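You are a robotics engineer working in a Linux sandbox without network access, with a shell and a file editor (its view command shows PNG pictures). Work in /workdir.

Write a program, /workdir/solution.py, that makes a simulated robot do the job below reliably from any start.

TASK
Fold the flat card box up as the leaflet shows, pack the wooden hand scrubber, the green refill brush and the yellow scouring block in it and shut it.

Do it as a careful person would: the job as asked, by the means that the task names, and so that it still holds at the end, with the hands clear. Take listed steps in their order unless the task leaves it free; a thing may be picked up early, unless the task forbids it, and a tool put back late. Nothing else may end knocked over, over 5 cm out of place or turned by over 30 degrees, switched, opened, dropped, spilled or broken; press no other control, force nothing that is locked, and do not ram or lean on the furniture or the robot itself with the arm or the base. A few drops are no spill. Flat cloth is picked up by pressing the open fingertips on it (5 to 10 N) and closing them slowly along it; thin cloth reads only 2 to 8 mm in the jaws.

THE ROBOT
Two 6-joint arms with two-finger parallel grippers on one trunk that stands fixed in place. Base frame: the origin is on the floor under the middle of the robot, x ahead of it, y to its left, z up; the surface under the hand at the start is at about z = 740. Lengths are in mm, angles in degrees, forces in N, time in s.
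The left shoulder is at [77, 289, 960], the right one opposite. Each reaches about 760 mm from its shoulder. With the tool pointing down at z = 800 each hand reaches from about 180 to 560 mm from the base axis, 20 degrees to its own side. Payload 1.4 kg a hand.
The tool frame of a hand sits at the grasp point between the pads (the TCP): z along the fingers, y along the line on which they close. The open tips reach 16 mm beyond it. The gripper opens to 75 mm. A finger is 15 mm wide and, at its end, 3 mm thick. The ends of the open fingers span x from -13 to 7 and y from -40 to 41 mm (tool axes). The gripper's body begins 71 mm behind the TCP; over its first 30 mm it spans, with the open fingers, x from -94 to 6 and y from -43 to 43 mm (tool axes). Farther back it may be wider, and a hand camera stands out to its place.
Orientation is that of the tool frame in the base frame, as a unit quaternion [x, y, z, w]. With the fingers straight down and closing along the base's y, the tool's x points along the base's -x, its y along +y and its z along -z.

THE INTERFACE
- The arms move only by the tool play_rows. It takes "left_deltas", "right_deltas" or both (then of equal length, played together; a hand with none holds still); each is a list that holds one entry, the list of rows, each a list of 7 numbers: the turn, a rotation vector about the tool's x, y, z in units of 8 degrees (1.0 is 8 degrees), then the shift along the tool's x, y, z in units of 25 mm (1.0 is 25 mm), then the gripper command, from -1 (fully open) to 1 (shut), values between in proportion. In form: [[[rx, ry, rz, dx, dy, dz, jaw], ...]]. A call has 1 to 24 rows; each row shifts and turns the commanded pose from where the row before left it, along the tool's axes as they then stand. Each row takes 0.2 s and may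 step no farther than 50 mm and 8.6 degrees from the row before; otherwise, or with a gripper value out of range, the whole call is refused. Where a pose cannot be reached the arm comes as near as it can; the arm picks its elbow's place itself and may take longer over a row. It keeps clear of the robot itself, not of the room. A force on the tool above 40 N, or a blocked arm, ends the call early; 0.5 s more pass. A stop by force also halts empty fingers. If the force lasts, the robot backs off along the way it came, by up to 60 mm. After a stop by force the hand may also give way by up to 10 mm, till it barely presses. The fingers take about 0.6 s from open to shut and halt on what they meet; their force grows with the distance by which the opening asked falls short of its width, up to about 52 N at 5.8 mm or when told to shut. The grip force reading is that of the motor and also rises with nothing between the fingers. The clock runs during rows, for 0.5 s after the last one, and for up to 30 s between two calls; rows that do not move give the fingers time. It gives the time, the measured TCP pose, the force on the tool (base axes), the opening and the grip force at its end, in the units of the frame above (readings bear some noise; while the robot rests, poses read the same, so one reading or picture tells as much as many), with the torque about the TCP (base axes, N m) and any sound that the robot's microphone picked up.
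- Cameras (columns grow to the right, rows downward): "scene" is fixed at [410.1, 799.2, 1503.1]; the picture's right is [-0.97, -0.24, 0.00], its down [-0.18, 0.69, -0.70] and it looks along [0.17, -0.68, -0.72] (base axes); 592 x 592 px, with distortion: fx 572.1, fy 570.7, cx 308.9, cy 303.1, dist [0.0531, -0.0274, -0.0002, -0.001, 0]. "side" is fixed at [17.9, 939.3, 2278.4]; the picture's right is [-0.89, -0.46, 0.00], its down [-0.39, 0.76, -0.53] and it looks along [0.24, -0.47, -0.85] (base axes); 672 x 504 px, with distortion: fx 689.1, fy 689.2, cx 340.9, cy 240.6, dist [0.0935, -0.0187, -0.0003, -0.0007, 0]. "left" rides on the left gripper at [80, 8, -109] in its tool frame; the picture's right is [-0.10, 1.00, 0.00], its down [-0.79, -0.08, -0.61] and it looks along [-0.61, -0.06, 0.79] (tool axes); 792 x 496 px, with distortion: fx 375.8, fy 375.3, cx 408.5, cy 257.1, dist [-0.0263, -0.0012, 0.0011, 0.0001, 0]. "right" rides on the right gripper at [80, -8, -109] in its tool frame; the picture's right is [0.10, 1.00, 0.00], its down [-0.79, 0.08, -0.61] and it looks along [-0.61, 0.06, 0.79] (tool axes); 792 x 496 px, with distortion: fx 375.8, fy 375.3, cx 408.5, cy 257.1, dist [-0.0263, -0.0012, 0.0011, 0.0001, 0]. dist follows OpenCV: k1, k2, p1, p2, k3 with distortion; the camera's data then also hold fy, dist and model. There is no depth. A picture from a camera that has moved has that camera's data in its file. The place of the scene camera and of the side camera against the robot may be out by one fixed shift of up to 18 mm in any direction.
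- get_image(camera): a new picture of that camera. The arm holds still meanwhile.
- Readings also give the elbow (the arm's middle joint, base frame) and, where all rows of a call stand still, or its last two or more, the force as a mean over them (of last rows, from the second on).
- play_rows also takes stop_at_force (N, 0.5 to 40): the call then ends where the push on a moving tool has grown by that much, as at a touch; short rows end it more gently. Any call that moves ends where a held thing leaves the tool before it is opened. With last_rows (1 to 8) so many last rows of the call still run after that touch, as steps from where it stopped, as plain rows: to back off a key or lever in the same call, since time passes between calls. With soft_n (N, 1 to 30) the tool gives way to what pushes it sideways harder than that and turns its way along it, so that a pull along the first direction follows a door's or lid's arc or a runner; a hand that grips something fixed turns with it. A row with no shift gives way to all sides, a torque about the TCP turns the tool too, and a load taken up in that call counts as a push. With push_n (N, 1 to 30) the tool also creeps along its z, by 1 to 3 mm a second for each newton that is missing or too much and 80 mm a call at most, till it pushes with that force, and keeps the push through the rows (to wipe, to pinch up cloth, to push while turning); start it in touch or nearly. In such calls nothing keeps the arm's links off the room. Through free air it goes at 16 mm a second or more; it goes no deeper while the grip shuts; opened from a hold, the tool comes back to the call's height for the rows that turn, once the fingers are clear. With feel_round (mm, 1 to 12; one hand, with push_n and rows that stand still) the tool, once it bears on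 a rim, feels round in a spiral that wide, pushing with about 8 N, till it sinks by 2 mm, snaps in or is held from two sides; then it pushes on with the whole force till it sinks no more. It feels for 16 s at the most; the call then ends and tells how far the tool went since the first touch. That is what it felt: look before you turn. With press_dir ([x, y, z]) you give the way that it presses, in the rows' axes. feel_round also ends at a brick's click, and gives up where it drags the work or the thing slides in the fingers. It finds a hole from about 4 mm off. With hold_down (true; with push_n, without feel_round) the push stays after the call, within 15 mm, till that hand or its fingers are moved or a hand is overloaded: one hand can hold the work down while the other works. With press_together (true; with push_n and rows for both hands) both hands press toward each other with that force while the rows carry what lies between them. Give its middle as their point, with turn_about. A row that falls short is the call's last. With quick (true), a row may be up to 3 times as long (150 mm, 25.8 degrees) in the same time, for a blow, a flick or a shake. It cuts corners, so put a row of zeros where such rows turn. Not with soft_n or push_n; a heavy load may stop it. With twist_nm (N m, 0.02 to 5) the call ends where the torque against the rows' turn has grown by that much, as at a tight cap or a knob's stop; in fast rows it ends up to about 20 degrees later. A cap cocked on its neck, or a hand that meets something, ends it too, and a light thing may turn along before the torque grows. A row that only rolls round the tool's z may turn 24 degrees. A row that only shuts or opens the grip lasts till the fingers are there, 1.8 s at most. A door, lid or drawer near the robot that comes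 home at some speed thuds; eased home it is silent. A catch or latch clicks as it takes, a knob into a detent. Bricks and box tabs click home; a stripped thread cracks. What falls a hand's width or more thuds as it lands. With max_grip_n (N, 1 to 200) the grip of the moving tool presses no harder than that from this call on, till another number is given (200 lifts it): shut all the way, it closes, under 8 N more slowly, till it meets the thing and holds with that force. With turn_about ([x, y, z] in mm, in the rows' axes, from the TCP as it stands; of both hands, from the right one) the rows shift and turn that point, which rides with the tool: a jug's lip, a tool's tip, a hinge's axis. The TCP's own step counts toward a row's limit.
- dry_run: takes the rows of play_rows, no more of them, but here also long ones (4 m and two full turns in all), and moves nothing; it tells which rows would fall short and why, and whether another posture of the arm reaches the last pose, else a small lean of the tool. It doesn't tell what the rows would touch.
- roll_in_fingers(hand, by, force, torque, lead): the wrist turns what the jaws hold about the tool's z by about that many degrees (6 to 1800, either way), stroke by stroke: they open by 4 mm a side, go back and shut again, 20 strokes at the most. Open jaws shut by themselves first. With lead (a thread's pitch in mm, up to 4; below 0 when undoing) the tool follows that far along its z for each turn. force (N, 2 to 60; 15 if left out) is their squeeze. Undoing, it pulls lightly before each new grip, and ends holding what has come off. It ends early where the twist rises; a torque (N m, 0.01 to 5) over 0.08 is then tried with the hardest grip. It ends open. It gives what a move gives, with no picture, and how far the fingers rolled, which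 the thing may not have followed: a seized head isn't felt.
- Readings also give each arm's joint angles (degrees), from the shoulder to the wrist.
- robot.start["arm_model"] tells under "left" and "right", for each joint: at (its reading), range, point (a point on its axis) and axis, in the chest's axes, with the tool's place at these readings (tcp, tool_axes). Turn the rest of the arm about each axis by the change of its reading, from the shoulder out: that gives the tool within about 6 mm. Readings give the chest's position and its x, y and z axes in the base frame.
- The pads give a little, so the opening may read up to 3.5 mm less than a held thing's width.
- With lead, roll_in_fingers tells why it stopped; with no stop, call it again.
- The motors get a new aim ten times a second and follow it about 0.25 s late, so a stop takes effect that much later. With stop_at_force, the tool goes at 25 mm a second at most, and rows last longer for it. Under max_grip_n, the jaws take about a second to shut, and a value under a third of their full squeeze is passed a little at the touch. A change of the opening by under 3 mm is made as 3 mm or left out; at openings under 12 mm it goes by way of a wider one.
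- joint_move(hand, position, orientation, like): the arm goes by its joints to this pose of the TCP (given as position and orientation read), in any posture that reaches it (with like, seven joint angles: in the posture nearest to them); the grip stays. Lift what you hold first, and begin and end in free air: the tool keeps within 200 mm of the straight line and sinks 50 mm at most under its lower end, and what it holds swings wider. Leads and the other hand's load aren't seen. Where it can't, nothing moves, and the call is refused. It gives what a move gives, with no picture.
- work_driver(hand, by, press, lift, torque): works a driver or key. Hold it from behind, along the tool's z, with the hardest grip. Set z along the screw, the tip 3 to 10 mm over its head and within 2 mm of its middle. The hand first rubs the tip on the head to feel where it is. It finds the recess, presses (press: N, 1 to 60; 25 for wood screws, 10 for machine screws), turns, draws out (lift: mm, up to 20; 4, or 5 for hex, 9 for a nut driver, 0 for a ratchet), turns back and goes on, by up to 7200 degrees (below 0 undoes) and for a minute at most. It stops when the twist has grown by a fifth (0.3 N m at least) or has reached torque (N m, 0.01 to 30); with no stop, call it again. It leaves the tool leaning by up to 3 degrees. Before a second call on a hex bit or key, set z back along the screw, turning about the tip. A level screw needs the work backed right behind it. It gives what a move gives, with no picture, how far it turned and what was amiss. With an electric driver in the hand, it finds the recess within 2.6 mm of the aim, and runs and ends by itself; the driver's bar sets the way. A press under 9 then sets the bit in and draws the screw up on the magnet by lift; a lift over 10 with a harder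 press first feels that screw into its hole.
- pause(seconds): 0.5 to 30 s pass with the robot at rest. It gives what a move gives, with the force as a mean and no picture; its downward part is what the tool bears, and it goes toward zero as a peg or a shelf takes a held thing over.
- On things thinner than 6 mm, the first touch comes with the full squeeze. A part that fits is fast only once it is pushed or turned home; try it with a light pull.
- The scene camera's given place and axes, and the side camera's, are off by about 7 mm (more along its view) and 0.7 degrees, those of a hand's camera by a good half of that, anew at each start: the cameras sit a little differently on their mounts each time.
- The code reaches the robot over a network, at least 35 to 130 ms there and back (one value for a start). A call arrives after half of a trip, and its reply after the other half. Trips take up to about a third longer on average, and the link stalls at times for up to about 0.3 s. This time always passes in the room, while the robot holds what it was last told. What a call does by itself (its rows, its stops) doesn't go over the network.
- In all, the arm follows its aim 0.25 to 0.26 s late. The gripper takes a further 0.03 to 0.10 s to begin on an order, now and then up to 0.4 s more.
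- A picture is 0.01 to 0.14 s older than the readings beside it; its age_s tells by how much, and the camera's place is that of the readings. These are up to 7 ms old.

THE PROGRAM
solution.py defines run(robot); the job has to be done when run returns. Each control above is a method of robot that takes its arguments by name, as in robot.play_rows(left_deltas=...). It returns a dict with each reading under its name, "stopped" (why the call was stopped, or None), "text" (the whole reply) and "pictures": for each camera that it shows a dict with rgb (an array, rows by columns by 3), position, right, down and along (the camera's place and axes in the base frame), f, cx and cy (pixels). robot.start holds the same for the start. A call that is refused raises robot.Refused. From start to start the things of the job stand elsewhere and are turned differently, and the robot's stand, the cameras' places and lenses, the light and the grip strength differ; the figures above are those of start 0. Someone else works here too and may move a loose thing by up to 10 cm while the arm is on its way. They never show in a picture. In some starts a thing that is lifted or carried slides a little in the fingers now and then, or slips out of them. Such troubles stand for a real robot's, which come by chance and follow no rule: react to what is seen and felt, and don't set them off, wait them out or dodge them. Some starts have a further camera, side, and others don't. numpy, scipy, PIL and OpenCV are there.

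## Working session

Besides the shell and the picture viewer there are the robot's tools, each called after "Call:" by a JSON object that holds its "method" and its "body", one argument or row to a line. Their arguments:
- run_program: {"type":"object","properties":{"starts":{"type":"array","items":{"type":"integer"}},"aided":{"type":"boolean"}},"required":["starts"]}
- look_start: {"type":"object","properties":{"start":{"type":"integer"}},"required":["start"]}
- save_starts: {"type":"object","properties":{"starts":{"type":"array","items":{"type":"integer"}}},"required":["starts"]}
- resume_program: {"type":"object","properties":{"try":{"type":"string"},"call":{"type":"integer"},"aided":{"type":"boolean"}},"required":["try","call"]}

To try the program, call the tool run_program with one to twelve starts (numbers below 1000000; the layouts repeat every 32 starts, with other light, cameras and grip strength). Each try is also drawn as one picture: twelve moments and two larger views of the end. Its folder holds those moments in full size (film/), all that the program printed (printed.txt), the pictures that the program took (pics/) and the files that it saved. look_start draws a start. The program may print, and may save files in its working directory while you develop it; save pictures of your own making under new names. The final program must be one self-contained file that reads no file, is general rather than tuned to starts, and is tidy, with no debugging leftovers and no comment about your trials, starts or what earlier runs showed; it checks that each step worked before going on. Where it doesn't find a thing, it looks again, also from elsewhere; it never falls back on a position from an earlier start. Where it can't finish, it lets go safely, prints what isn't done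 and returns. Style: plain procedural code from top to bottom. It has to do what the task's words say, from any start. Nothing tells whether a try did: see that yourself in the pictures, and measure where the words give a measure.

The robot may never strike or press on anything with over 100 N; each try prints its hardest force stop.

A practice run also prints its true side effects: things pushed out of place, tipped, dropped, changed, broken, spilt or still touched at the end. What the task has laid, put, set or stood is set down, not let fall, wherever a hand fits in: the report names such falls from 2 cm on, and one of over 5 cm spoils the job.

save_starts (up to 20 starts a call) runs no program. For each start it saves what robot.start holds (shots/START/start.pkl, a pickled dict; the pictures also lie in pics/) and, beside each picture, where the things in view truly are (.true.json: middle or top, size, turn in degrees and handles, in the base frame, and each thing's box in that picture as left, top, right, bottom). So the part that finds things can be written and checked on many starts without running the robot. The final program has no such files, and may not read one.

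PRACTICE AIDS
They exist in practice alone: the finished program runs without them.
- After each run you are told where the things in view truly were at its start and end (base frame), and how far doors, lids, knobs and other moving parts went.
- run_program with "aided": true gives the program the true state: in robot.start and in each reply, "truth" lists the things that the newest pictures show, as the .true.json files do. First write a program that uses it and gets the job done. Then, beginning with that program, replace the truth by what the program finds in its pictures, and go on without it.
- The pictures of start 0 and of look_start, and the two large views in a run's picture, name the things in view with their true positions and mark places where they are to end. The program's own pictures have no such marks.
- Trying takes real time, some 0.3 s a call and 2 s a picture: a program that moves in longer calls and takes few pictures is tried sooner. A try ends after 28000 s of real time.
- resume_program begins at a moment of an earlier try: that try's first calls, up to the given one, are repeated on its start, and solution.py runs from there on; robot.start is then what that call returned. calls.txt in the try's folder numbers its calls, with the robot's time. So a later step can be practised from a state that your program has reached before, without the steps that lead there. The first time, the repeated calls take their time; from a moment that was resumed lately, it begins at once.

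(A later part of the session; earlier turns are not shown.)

```bash
cd /workdir/dev; for s in 22 24 19 27 63 49; do echo == $s; grep -A1 "ODD None stopped" ../runs/064_start$s/log.txt | grep -v "^--" | grep -A1 "force on\|blocked" | grep -v "^--" | sed 's/(the readings.*//; s/array//g; s/ODD None stopped//' | cut -c1-230 | head -8; done
```

```text
== 22
   in row 2 (left hand): the force on the tool passed its limit at 44 N 
      ['work', 'fold_side', 'bear', 'go', 'settle'] (([ 23.3,  20.5, 166.1, -38.3,  93.3, 100. ]), [-5.2, 2.4, 7.8]) (([36.9, 55.3, 83. , 15. , 70. , 34.5]), [2.2, -0.5, 4.5])
   in row 2 (left hand): the force on the tool passed its limit at 43 N 
      ['work', 'fold_side', 'bear', 'go', 'settle'] (([ 23.5,  20.6, 166.3, -38.9,  93.6, 100.2]), [-4.7, 2.9, 7.3]) (([36.6, 57.8, 77.7, 20.7, 69.1, 39. ]), [2.4, -1.0, 5.3])
   in row 6 (left hand): the force on the tool passed its limit at 40 N 
      ['work', 'fold_side', 'bear', 'go', 'follow'] (([ 24.4,  19.5, 165.5, -35.8,  94.4, 101. ]), [-2.7, 2.6, 6.0]) (([35.1, 57.1, 78.3, 21.3, 70.2, 36.3]), [3.1, -0.6, 6.1])
   in row 6 (left hand): the force on the tool passed its limit at 53 N 
      ['work', 'fold_side', 'bear', 'go', 'follow'] (([ 22.5,  18.1, 168.1, -36.3,  92.3,  99.2]), [-3.3, 1.9, 3.3]) (([35.8, 57.8, 77.9, 14.9, 73.1, 37.8]), [1.3, -0.1, 5.0])
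== 24
   in row 2 (left hand): the force on the tool passed its limit at 47 N 
      ['work', 'fold_side', 'bear', 'go', 'settle'] (([ -4.5,  85.4,  20.1,  82.9,  53.1, -12.5]), [-5.1, 2.4, 7.5]) (([ 48.5,  56.5,  75.7,  22. ,  86.8, -71.6]), [-0.3, -1.1, 5.5])
   in row 2 (left hand): the force on the tool passed its limit at 56 N 
      ['work', 'fold_side', 'bear', 'go', 'settle'] (([ -3.9,  91.4,  10.6,  85.7,  53.4, -10.7]), [-1.9, 1.9, 6.1]) (([ 48.6,  56.7,  75.4,  19.1,  91.4, -48.7]), [-0.4, -0.7, 5.7])
   in row 2 (left hand): the force on the tool passed its limit at 60 N 
      ['work', 'fold_side', 'bear', 'go', 'settle'] (([ -4. ,  90.9,  11.8,  85.6,  53. , -12.4]), [-2.1, 2.1, 5.8]) (([ 49. ,  55.9,  77.3,  13.9,  92.4, -31. ]), [-2.3, -2.5, 6.8])
   in row 3 (left hand): the force on the tool passed its limit at 40 N 
      ['<lambda>', 'work', 'fold_side', 'bear', 'follow'] (([ -1.9,  90.3,  13.1,  85.2,  51.7, -12.9]), [-0.3, -0.1, 1.8]) (([ 48.9,  56.3,  77. ,  23.9,  87.7, -99.5]), [-0.8, 0.0, 3.0])
== 19
   in row 4 (left hand): the force on the tool passed its limit at 40 N 
      ['<lambda>', 'work', 'fold_side', 'bear', 'follow'] (([-21.7,  22.6, 158.1, -29.4,  60.7,  54.8]), [0.9, 0.5, -0.9]) (([44.7, 69. , 56.3, 20.2, 72. , 38.6]), [-0.3, -2.5, 4.8])
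   in row 1 (left hand): the force on the tool passed its limit at 40 N 
      ['<lambda>', 'work', 'fold_front', 'seat_tabs', 'set_gap'] (([-11.1,  36. , 121.8,  30.9,  64.2,  33.8]), [0.5, 0.5, 2.9]) (([54.8, 66.2, 48.3, 63.6, 93.5, 55.5]), [0.3, 0.3, -0.9])
== 27
   in row 2 (left hand): the force on the tool passed its limit at 47 N 
      ['<lambda>', 'work', 'fold_side', 'bear', 'follow'] (([ -3.2,  87.4,  18.3,  84.3,  51.9, -13.2]), [-4.0, 1.7, 6.8]) (([33. , 56.5, 83.1, 15.8, 70.1, 94.7]), [0.6, -1.9, 5.1])
== 63
   in row 2 (left hand): the force on the tool passed its limit at 58 N 
      ['work', 'fold_side', 'bear', 'go', 'settle'] (([-5.3, 90.2, 14.3, 86.7, 52. , -8.5]), [-2.7, 2.0, 2.8]) (([ 47.9,  54.1,  79.6,  22.1, 112.2,  96.9]), [-1.4, -1.6, 6.5])
== 49
 [1N 2.2]   in row 1 (right hand): the force on the tool passed its limit at 53 N 
      ['work', 'fold_flap', 'lead', 'servo', 'follow'] (([-29. ,  37.9,  99.8,  29.1,  30.2,  -2.1]), [0.2, -0.6, -0.3]) (([ 43.1,  55.4,  76.4,  15.8,  68.8, -12.1]), [2.4, 0.5, 2.9])
```

```bash
cd /workdir/dev; sed -n '/CHECKPOINT 0/,$p' ../runs/064_start22/log.txt | head -42 | grep -v "lambda" | cut -c1-200; echo ....; sed -n '/CHECKPOINT 0/,$p' ../runs/064_start20/log.txt | cut -c1-220 | head -50
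```

```text
CHECKPOINT 0 121.2 real 158 cpu 20 ['249276', '222960']
  in place left side -4.35
  place [470.  130.  -14.8] -0.6
  drag left [77.2  8.3 -0. ] [ -0.1  40.2 -96.1] -0.0
  #1 glance left 57/75 at 394 121 -15 err [10.3  3.9  0.2]
  #2 look 0.80 at 460 122 -13 err [8.8 3.8 0.2] 
== left side 151 left [ 8.3  0.6  0.3 -0.9 36.3] -0.63
  #3 glance right 121/133 at 459 120 -13 err [ 7.8  2.7 -0. ]
    holds tip [-22.5 -40.3   3.5] F [ 5. -3. 26.]
  #4 glance left 90/96 at 461 123 -13 err [9.6 4.7 0.1]
    table tip [-155.4    2.1    1.6] F [-2.  0. 13.]
    bears tip [-155.5    0.6    0.4] F [-16.   0.   4.]
    pried err [9.3 4.7 0.2] LS=26 tip [-167.3   -0.3   39.2] F [ 4.  1. -1.]
  ODD None stopped in row 2 (left hand): the force on the tool passed its limit at 44 N (the readings are from after the stop); the commanded pose is now the measured one []
      ['work', 'fold_side', 'bear', 'go', 'settle'] (array([ 23.3,  20.5, 166.1, -38.3,  93.3, 100. ]), [-5.2, 2.4, 7.8]) (array([36.9, 55.3, 83. , 15. , 70. , 34.5]), [2.2, -0.5, 4.5])
PRINT the left arm was held up
  #6 look 0.89 at 461 124 -13 err [9.1 5.7 0.5] LS=25 LF=1 LB=2
== left side 151 left [ 7.5  0.6  0.9 -0.4 36.5] -0.64
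  #7 glance right 93/110 at 458 122 -13 err [ 7.2  3.6 -0. ]
    holds tip [-20.1 -38.2   4.7] F [ 7. -3. 25.]
  #8 glance left 82/91 at 461 123 -13 err [9.4 4.8 0.5]
  ODD None stopped in row 2 (left hand): the force on the tool passed its limit at 43 N (the readings are from after the stop); the commanded pose is now the measured one []
      ['work', 'fold_side', 'bear', 'go', 'settle'] (array([ 23.5,  20.6, 166.3, -38.9,  93.6, 100.2]), [-4.7, 2.9, 7.3]) (array([36.6, 57.8, 77.7, 20.7, 69.1, 39. ]), [2.4, -1.0, 5.3])
PRINT the left arm was held up
  #9 look 0.86 at 461 124 -13 err [9.9 5.5 0.4] LS=23 LB=1
== left side 151 left [ 8.1  0.4  0.9  0.1 36.6] -0.64
  #10 glance right 108/124 at 458 123 -13 err [7.1 3.7 0.1]
    holds tip [ -6.3 -51.3   3.3] F [ 8. -3. 26.]
  #11 glance left 87/94 at 461 123 -13 err [10.6  3.9  0.6]
  ODD None stopped in row 6 (left hand): the force on the tool passed its limit at 40 N (the readings are from after the stop); the commanded pose is now the measured one []
      ['work', 'fold_side', 'bear', 'go', 'follow'] (array([ 24.4,  19.5, 165.5, -35.8,  94.4, 101. ]), [-2.7, 2.6, 6.0]) (array([35.1, 57.1, 78.3, 21.3, 70.2, 36.3]), [3.1, -0.6, 6.1])
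PRINT the left arm was held up
  #12 look 0.88 at 460 125 -13 err [9.6 5.6 0.5] LS=23 LF=-1 LB=1
== left side 151 left [ 8.1  0.7  0.1 -0.1 36.5] -0.58
  #13 glance right 91/102 at 459 124 -14 err [ 8.2  4.3 -0.3]
    holds tip [ 10.3 -33.1   4.2] F [ 5. -2. 26.]
  #14 glance left 83/92 at 461 125 -13 err [9.8 4.9 0.3]
  ODD None stopped in row 6 (left hand): the force on the tool passed its limit at 53 N (the readings are from after the stop); the commanded pose is now the measured one []
      ['work', 'fold_side', 'bear', 'go', 'follow'] (array([ 22.5,  18.1, 168.1, -36.3,  92.3,  99.2]), [-3.3, 1.9, 3.3]) (array([35.8, 57.8, 77.9, 14.9, 73.1, 37.8]), [1.3, -0.1, 5.0])
PRINT the left arm was held up
  #15 look 0.89 at 460 126 -13 err [9.3 5.7 0.5] LS=18
== left side 151 left [ 8.3  0.1  0.6 -0.1 36.2] -0.64
....
CHECKPOINT 0 114.7 real 155 cpu 20 ['234336', '227676']
== left side 151 right [ 8.7 -9.1 -0.6 23.4 25. ] -0.56
  #1 glance left 56/61 at 415 73 25 err [-8.8 -6.2 -0.3]
    holds tip [12.8  8.3  2.8] F [ 4.  4. 26.]
  #2 glance right 63/64 at 418 78 25 err [-6.  -1.1 -0.2]
    table tip [-155.2  -25.6    0.5] F [-0.  0.  9.]
    bears tip [-153.4  -27.7   -0.5] F [-16.  -2.   4.]
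    pried err [-5.9 -1.  -0.3] LS=16 tip [-165.8  -24.8   37.7] F [ 5.  1. -1.]
    table tip [-157.4  -23.     1.5] F [-4. -3. 16.]
    bears tip [-140.3  -27.3    2.8] F [-6.  0.  1.]
 [5 3.0N r44] [28 2.6N r42] [41 3.1N r42] [54 3.5N r41] [66 3.9N r40] [84 4.0N r41] [103 3.9N r41] [123 3.8N r41] [140 4.4N r42] [146 6.6N r42] [148 8.2N r42] [149 9.1N r42] [149 10.0N r42]    over err [-5.9 -0.3 -0.6] L
  #5 look 0.85 at 418 74 26 err [-6.8 -3.6 -0.1] LS=85 LF=-13 LB=-13
  in place right side -3.35
  place [385  80 -95] -0.53
  route [418.   73.9  25.8] [385  80 -95] [-28.3  -0.7   1.6] [41. 40. 45. 47. 35. 27. 24. 25. 25. 20. 20. 15.]
  carry right left side [ 30.  -16.1  51.9   0.6] 4 -0.2
  #6 glance right 73/80 at 419 76 26 err [-6.2 -1.6  0.2]
 [0N 2.0] [1N 2.0] [1N 2.0] [1N 2.0] [1N 2.0] [1N 2.0] [1N 2.0] [1N 2.0]    led tip [-101.2   16.8   34.8] F [-4.  0.  4.]
  #7 look 0.09 at 406 13 -64 err [14.6 15.4  5.5] LS=80(130) LF=-13 LB=-11(-29) BW=0(30) LID=0(13)
  #8 look 0.05 at 365 90 -98 err [140.4  88.8 -12.8] LS=93(106) LF=-13 LB=-10(-15) BW=0(20) LID=0(4)
  #9 look 0.13 at 341 -63 -58 err [-146.9   22.3  -56.3] LS=54(83) LF=44(-14) LB=90(-14) BW=0(14)
PRINT the box is not to be seen as it should be
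  #10 look 0.14 at 541 67 -114 err [  63.5  166.9 -473. ] LS=93(84) LF=19(-14) LB=0(-13) RB=0(5) BW=0(9)
  #11 look 0.24 at 532 107 -92 err [ 54.  206.9 -90.2] LS=102(84) LF=-2(-14) LB=8(-13) BW=0(9)
  #12 look 0.16 at 320 -26 -57 err [-157.9   74.4  -55. ] LS=37(84) LF=8(-14) LB=63(-13) BW=0(9)
PRINT the box is not to be seen as it should be
  #13 look 0.15 at 541 67 -114 err [  63.1  166.7 -472.9] LS=93(84) LF=19(-14) LB=0(-13) RB=0(5) BW=0(9)
  #14 look 0.25 at 532 109 -92 err [ 54.1 208.6 -90.8] LS=107(84) LF=-1(-14) LB=8(-13) BW=0(9)
  #15 look 0.13 at 334 -28 -53 err [-143.7   72.3  -51.9] LS=35(84) LF=0(-14) LB=65(-13) BW=0(9)
PRINT the box is not to be seen as it should be
  #16 look 0.15 at 542 66 -114 err [  64.6  165.8 -472.3] LS=92(84) LF=17(-14) LB=0(-13) RB=0(5) BW=0(9)
  #17 look 0.27 at 532 110 -92 err [ 53.8 209.9 -91.1] LS=110(84) LF=0(-14) LB=12(-13) BW=0(9)
  #18 look 0.14 at 322 -24 -57 err [-155.9   76.2  -55. ] LS=36(84) LF=4(-14) LB=64(-13) BW=0(9)
PRINT the box is not to be seen as it should be. Not done: folding the sides up, folding the ears in, setting the sides upright, rolling the front wall, folding the back wall, folding the wings in, laying the tray down, 
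```

```bash
cd /workdir/dev; ls; wc -l *.py | tail -30
```

```text
a_geom.py
allmock.sh
astcheck.py
b.sh
b_move.py
c_model.py
ck.sh
cl.py
d_fold.py
draw.py
ds.py
e_pack.py
ed.py
f1.py
f2.py
f3.py
f4.py
f5.py
f_shut.py
final.py
g_see.py
h_start.py
harness.py
head.txt
i_items.py
j_look.py
k_main.py
m17.py
m17b.py
m17c.py
m2.py
m3.py
maps.py
mk.sh
mk0.py
mksum.py
mock.py
mock2.py
off.py
old
parts.txt
pk.py
pr.sh
realviews.py
sheet.py
sub.py
t1.py
t10.py
t11.py
t12.py
t13.py
t14.py
t15.py
t16.py
t17.py
t2.py
t3.py
t4.py
t5.py
t6.py
t7.py
t8.py
t9.py
vlib.py
vs.py
x1.py
x2.py
x3.py
x4.py
    38 mock2.py
    10 off.py
    27 pk.py
    15 realviews.py
    14 sheet.py
     8 sub.py
    12 t1.py
     9 t10.py
     7 t11.py
     8 t12.py
     4 t13.py
     9 t14.py
     6 t15.py
    12 t16.py
    13 t17.py
    15 t2.py
    11 t3.py
    19 t4.py
     9 t5.py
     6 t6.py
    16 t7.py
    16 t8.py
    12 t9.py
    28 vlib.py
    11 vs.py
    16 x1.py
    18 x2.py
    13 x3.py
    13 x4.py
  3022 total
```

```bash
cd /workdir; ls runs | tail -15; ls runs/064_start4 | head -30; wc -l runs/064_start*/log.txt
```

```text
syn_start24
syn_start25
syn_start26
syn_start27
syn_start28
syn_start29
syn_start3
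syn_start30
syn_start31
syn_start4
syn_start5
syn_start6
syn_start7
syn_start8
syn_start9
calls.txt
ck_0.pkl
ck_1.pkl
ck_2.pkl
ck_3.pkl
ck_4.pkl
ck_5.pkl
film
film.png
log.txt
pics
printed.txt
s003_pried.png
s004_over.png
s008_pried.png
s009_over.png
s013_over.png
s020_over.png
s026_over.png
s032_over.png
s042_pried.png
s043_k2.png
s044_k6.png
s045_k8.png
s046_k10.png
s047_squeezed.png
s048_strip.png
s060_pried.png
s061_over.png
s065_pried.png
   241 runs/064_start11/log.txt
   236 runs/064_start15/log.txt
   306 runs/064_start19/log.txt
    56 runs/064_start20/log.txt
   129 runs/064_start22/log.txt
   242 runs/064_start24/log.txt
   275 runs/064_start26/log.txt
   269 runs/064_start27/log.txt
   209 runs/064_start4/log.txt
   360 runs/064_start49/log.txt
   260 runs/064_start63/log.txt
   274 runs/064_start67/log.txt
  2857 total
```

```bash
cd /workdir/dev; cat parts.txt; wc -l a_geom.py b_move.py c_model.py g_see.py h_start.py i_items.py j_look.py d_fold.py e_pack.py f_shut.py k_main.py harness.py; cat a_geom.py b_move.py
```

```text
a_geom.py b_move.py c_model.py g_see.py h_start.py i_items.py j_look.py d_fold.py e_pack.py f_shut.py k_main.py
   197 a_geom.py
   166 b_move.py
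   274 c_model.py
   210 g_see.py
   171 h_start.py
   122 i_items.py
    59 j_look.py
   627 d_fold.py
   195 e_pack.py
    81 f_shut.py
   122 k_main.py
    72 harness.py
  2296 total
import cv2
import numpy as np
from scipy.ndimage import binary_closing, binary_fill_holes, binary_opening, distance_transform_edt, map_coordinates
from scipy.optimize import least_squares
from scipy.spatial.distance import cdist
from scipy.spatial.transform import Rotation

HANDS = ('left', 'right')
SIDE = {'left': 1, 'right': -1}
OTHER = {'left': 'right', 'right': 'left'}
TABLE = 740.
S = {}  # what is known so far: the robot, each hand, the box


class Setback(Exception):
    """A step did not work."""


# ---------------------------------------------------------------- poses (4 x 4, any batch shape)

def vec(*parts):
    return np.stack(np.broadcast_arrays(*[np.asarray(p, float) for p in parts]), -1)


def shift(t):
    t = np.asarray(t, float)
    T = np.zeros(t.shape[:-1] + (4, 4)) + np.eye(4)
    T[..., :3, 3] = t
    return T


def turn(v):
    """Rotation by a rotation vector in degrees."""
    v = np.radians(v)
    T = shift(0 * v)
    T[..., :3, :3] = Rotation.from_rotvec(v.reshape(-1, 3)).as_matrix().reshape(v.shape + (3,))
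    return T


def turn_of(T):
    return np.degrees(Rotation.from_matrix(T[:3, :3]).as_rotvec())


def axis_turn(i, j, angle):
    a = np.radians(angle)
    T = np.zeros(np.shape(a) + (4, 4)) + np.eye(4)
    T[..., i, i] = T[..., j, j] = np.cos(a)
    T[..., j, i] = np.sin(a)
    T[..., i, j] = -np.sin(a)
    return T


def rx(angle):
    return axis_turn(1, 2, angle)


def ry(angle):
    return axis_turn(2, 0, angle)


def rz(angle):
    return axis_turn(0, 1, angle)


def inv(T):
    return np.linalg.inv(T)


def apply(T, X):
    """Carries the points X (n x 3, or one) by T."""
    X = np.asarray(X, float)
    t = T[..., :3, 3] if X.ndim == 1 else T[..., None, :3, 3]
    return X @ np.swapaxes(T[..., :3, :3], -1, -2) + t


def between(A, B, t):
    t = np.asarray(t, float)[..., None]
    return shift(t * (B - A)[:3, 3]) @ A @ turn(t * turn_of(inv(A) @ B))


def nudge(x, about):
    return shift(x[:3] + about) @ turn(x[3:6]) @ shift(-about)


def norm(v):
    return np.linalg.norm(v, axis=-1)


def cosd(a):
    return np.cos(np.radians(a))


def sind(a):
    return np.sin(np.radians(a))


def atand(y, x):
    return np.degrees(np.arctan2(y, x))


def wrap(a):
    return (a + 180) % 360 - 180


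def first(items):
    return items[0]


def second(items):
    return items[1]


def join(*groups):
    return [np.concatenate(parts) for parts in zip(*groups)]


def leaning(P):
    """Tool orientations from rows of (lean toward x, lean toward y, roll): where the wrist goes."""
    return turn(vec(-P[..., 1], P[..., 0], 0)) @ rz(P[..., 2]) @ DOWN


def backed(T, distance):
    return T @ shift([0, 0, -distance])


DOWN = ry(180)


# ---------------------------------------------------------------- the arm

LIMITS = np.array([[-148, 173], [-88, 118], [25, 175], [-88, 88], [2, 178], [-118, 118]], float)
UPPER, FORE, WRIST, TOOL = 264., np.array([245., 0, 60]), 74., np.array([44., 0, 166.25])
FRICTION = np.array([.42, 1.3, .9, .85, .85, .65])  # degrees of lag at which a joint starts to move
STIFFNESS = np.radians([80, 80, 80, 10, 10, 10]) * 1000  # N mm a degree
FLEX = .1  # share of a load's deflection that the links add to the motors'
TIP = np.array([1.3, 0, 15.5])  # between the fingertips, tool frame


def shoulder(h):
    return np.array([60., 300 * SIDE[h], 960])


def links(h, q):
    """Frames of the six joints and of the TCP."""
    s, q = SIDE[h], np.moveaxis(np.asarray(q, float), -1, 0)
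    F = [shift(shoulder(h)) @ rz(-s * q[0])]
    F.append(F[-1] @ shift([20, 0, 0]) @ ry(q[1]))
    F.append(F[-1] @ shift([0, 0, UPPER]) @ ry(q[2] - 90))
    F.append(F[-1] @ shift(FORE) @ ry(q[3] - 90))
    F.append(F[-1] @ shift([0, 0, -WRIST]) @ rx(s * (q[4] - 90)))
    F.append(F[-1] @ rz(s * q[5]))
    return F + [F[-1] @ DOWN @ shift(TOOL)]


def fk(h, q):
    return links(h, q)[6]


def jacobian(h, q, point):
    """Shift (mm) and turn of a point of the tool for each radian of each joint."""
    F, s = links(h, q), SIDE[h]
    axes = [f[..., :3, i] * k for f, i, k in zip(F, (2, 1, 1, 1, 0, 2), (-s, 1, 1, 1, s, s))]
    shifts = [np.cross(axis, apply(F[6], point) - f[..., :3, 3]) for f, axis in zip(F, axes)]
    return np.concatenate([np.stack(shifts, -1), np.stack(axes, -1)], -2)


def ik(h, T):
    s, w = SIDE[h], apply(T, -TOOL) - shoulder(h)
    heading = atand(w[..., 1], w[..., 0])
    L = rz(-heading) @ T
    roll = np.degrees(np.arcsin(np.clip(L[..., 1, 2], -1, 1)))
    pitch = atand(-L[..., 0, 2], -L[..., 2, 2])
    out = norm(w[..., :2]) - 20 + WRIST * sind(pitch)
    up = w[..., 2] + WRIST * cosd(pitch)
    d, fore = np.hypot(out, up), norm(FORE)
    q2 = atand(out, up) - np.degrees(np.arccos(np.clip((UPPER**2 + d * d - fore**2) / (2 * UPPER * d), -1, 1)))
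    elbow = np.degrees(np.arccos(np.clip((UPPER**2 + fore**2 - d * d) / (2 * UPPER * fore), -1, 1)))
    q3 = 180 + atand(FORE[2], FORE[0]) - elbow - np.maximum(d - UPPER - fore, 0)
    M = rx(-roll) @ ry(-pitch) @ L @ DOWN
    return vec(-s * heading, q2, q3, pitch + 180 - q2 - q3, 90 + s * roll, s * atand(M[..., 1, 0], M[..., 0, 0]))


def margin(q):
    return np.minimum(q - LIMITS[:, 0], LIMITS[:, 1] - q).min(-1)


def true_pose(h, q=None, cal=None):
    """Where the TCP really is. cal holds the joints' offsets and the shifts of shoulder and tool."""
    cal = S[h]['cal'] if cal is None else cal
    q = S[h]['q'] - FLEX * S[h]['load'] if q is None else q
    return shift(cal[6:9]) @ fk(h, q + cal[:6]) @ shift(cal[9:])


def joints(h, T):
    cal = S[h]['cal']
    return ik(h, shift(-cal[6:9]) @ T @ shift(-cal[9:])) - cal[:6]


# ---------------------------------------------------------------- moving

def read_pose(h):
    T = shift(S['reply'][h + '_position'])
    T[:3, :3] = Rotation.from_quat(S['reply'][h + '_orientation']).as_matrix()
    return T


def listen(reply):
    S['clicks'] += str(reply.get('heard')).count('click')


def read(reply):
    """Takes in a reply; the pose reading refines the rounded joint angles."""
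    S['reply'] = reply
    listen(reply)
    for h in HANDS:
        q = np.delete(reply[h + '_joint angles'], 2)
        T, T0 = read_pose(h), fk(h, q)
        miss = np.r_[(T - T0)[:3, 3], np.radians(turn_of(T @ inv(T0)))]
        weight = np.repeat([10, 1000], 3)
        A = np.vstack([np.radians(jacobian(h, q, np.zeros(3))) * weight[:, None], np.eye(6) * 30])
        S[h]['q'] = q + np.linalg.lstsq(A, np.r_[miss * weight, np.zeros(6)], rcond=None)[0]


def relax(h):
    """Commands the pose in which the arm stands, as after a stop its last command is unknown. An elbow that has
    gone past straight is bent back."""
    hand, reply = S[h], S['reply']
    hand['command'], hand['load'] = hand['q'].copy() if hand['q'][2] > 14 else ik(h, read_pose(h)), np.zeros(6)
    try:
        read(S['robot'].joint_move(hand=h, position=list(reply[h + '_position']),
                                   orientation=list(reply[h + '_orientation']), like=list(np.insert(hand['command'], 2, 0))))
    except S['robot'].Refused:
        debug('REFUSED')
        read(S['robot'].pause(seconds=.5))


def send(h, commands, gaps=None, retries=3, **options):
    """Plays joint commands, one a row (more where the step is long), with the openings in mm. A stop ends the
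    push of both arms, so it is taken up again: by this arm only if that was not what held it up."""
    hand, rows, path = S[h], [], [S[h]['command']]
    for i, q in enumerate(commands):
        q = np.clip(q, LIMITS[:, 0] + [1, 1, -6, 1, 1, 1], LIMITS[:, 1] - 1)
        step = inv(fk(h, path[-1])) @ fk(h, q)
        n = int(max(norm(step[:3, 3]) / 42, norm(turn_of(step)) / 7.5)) + 1
        path += list(np.linspace(path[-1], q, n + 1)[1:])
        if gaps is not None:
            hand['gap'] = float(gaps[min(i, len(gaps) - 1)])
        T = fk(h, path[-n - 1:])
        for step in inv(T[:-1]) @ T[1:]:
            rows.append(np.r_[turn_of(step) / 8, step[:3, 3] / 25, 1 - hand['gap'] / 37.5].tolist())
    for i in range(0, len(rows), 24):
        hand['command'] = path[min(i + 24, len(rows))]
        read(S['robot'].play_rows(**{h + '_deltas': [rows[i:i + 24]]}, **options))
        debug_reply()
        stopped, text = S['reply']['stopped'] or '', S['reply']['text']
        if stopped or 'out of reach' in text:
            harmless = 'held thing' in stopped or OTHER[h] + ' hand' in stopped if stopped else 'from this posture' in text
            for arm in (OTHER[h], h):
                wanted, load, share = S[arm]['command'], S[arm]['load'], .8 if arm + ' hand): the force' in stopped else 1
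                relax(arm)
                if retries and (harmless or arm != h):
                    send(arm, [wanted - (1 - share) * load] * 2, retries=retries - 1)
                    S[arm]['load'] = share * load
            if not (harmless and retries):
                raise Setback(f'the {h} arm was held up')


def load_for(h, q, force, point=TIP):
    """The joints' deflection with which a point of the tool pushes with this force."""
    return (np.asarray(force, float)[..., None] * jacobian(h, q, point)[..., :3, :]).sum(-2) / STIFFNESS


def follow(h, path, gaps=None, load=0., tail=2):
    """Runs through joint positions, with the lag of friction and of a load added in advance."""
    hand, commands = S[h], []
    last = hand['q'] - FLEX * hand['load']
    drag = np.clip((hand['command'] - hand['q'] - hand['load']) / FRICTION, -1, 1)
    loads = np.broadcast_to(load, np.shape(path))
    for q, load in zip(path, loads):
        drag = np.clip(drag + (q - last) / .15 + (load - hand['load']) / FRICTION, -1, 1)
        commands.append(q + FRICTION * drag + (1 + FLEX) * load)
        last, hand['load'] = q, load
    send(h, commands + commands[-1:] * tail, gaps)


def settle(h, q):
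    """Takes out what is left of the lag, in free air."""
    hand = S[h]
    for _ in range(4):
        if norm(apply(fk(h, q), TIP) - apply(fk(h, hand['q']), TIP)) < 1.2:
            break
        miss, lag = q - hand['q'], hand['command'] - hand['q']
        command = np.where(lag * np.sign(miss) > .75 * FRICTION, hand['command'] + .9 * miss,
                           q + .85 * FRICTION * np.sign(miss))
        send(h, [np.where(np.abs(miss) < .08, hand['command'], command)] * 2)


def line(h, T, step=15):
    A = true_pose(h)
    swing = np.abs(joints(h, T) - joints(h, A))
    n = int(max(norm((T - A)[:3, 3]) / step, norm(turn_of(inv(A) @ T)) / 6, *swing[:4] / 3)) + 1
    return joints(h, between(A, T, np.arange(1, n + 1) / n))


def go(h, T, step=15, gap=None, force=(0, 0, 0), point=TIP, exact=False):
    """Moves along a straight line; a force builds up on the way, an earlier one fades."""
    path = line(h, T, step)
    load = np.linspace(S[h]['load'], load_for(h, path[-1], force, point), len(path) + 1)[1:]
    follow(h, path, None if gap is None else [gap], load)
    if exact:
        settle(h, path[-1])


def slack(h, q):
    """The force at the fingertips that each joint's friction stands for."""
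    return np.linalg.pinv(np.swapaxes(jacobian(h, q, TIP), -1, -2))[..., :3, :] * STIFFNESS * FRICTION


def split_load(h, q, load, point):
    """A load as a force at this point of the tool, and what that leaves over."""
    force = np.linalg.lstsq(load_for(h, q, np.eye(3), point).T, load, rcond=None)[0]
    return force, np.clip(load - load_for(h, q, force, point), -2, 2)


def lag(h, q, point):
    """How far a point of the tool is from where these joint angles would put it."""
    miss = apply(fk(h, q), point) - apply(fk(h, S[h]['q'] - FLEX * S[h]['load']), point)
    if norm(miss) > 30:
        raise Setback(f'the {h} hand is far off its path')
    return miss


def push(h, poses, ways, force, gaps=None, most=12., point=TIP, beside=(0, 0, 0)):
    """Moves through poses while pushing along these ways, and with a set force beside that. Gives the force that the
    lag at the end calls for."""
    path = joints(h, poses)
    loads, steady = load_for(h, path, ways, point), load_for(h, path, beside, point)
    follow(h, path, gaps, force * loads + steady, tail=1)
    give = ways[-1] @ jacobian(h, path[-1], point)[:3] @ np.radians(loads[-1])
    force = np.clip(force + .8 * lag(h, path[-1], point) @ ways[-1] / give, 0, most)
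    follow(h, path[-1:], None, force * loads[-1] + steady[-1], tail=1)
    return force


def servo(h, poses, gaps=None, most=12., down=99., gain=.8, point=TIP):
    """Moves through poses against a load, which is learnt from the lag and kept under most (N), downward
    under down."""
    path = joints(h, poses)
    force, rest = split_load(h, S[h]['q'], S[h]['load'], point)
    follow(h, path, gaps, load_for(h, path, force, point) + rest, tail=1)
    lag(h, path[-1], point)
    force, rest = split_load(h, path[-1], (1 + gain * FLEX) * S[h]['load'] + gain * (path[-1] - S[h]['q']), point)
    force[2] = max(force[2], -down)
    follow(h, path[-1:], None, load_for(h, path[-1], force * min(1, most / (norm(force) + 1e-6)), point) + rest, tail=1)
    debug(' [%.0fN %.1f]' % (norm(force), opening(h)), end='')


def set_gap(h, gap, grip=200):
    send(h, [S[h]['command']] * 5, [gap], max_grip_n=grip)


def opening(h):
    return S['reply'][h + '_finger_gap']
```

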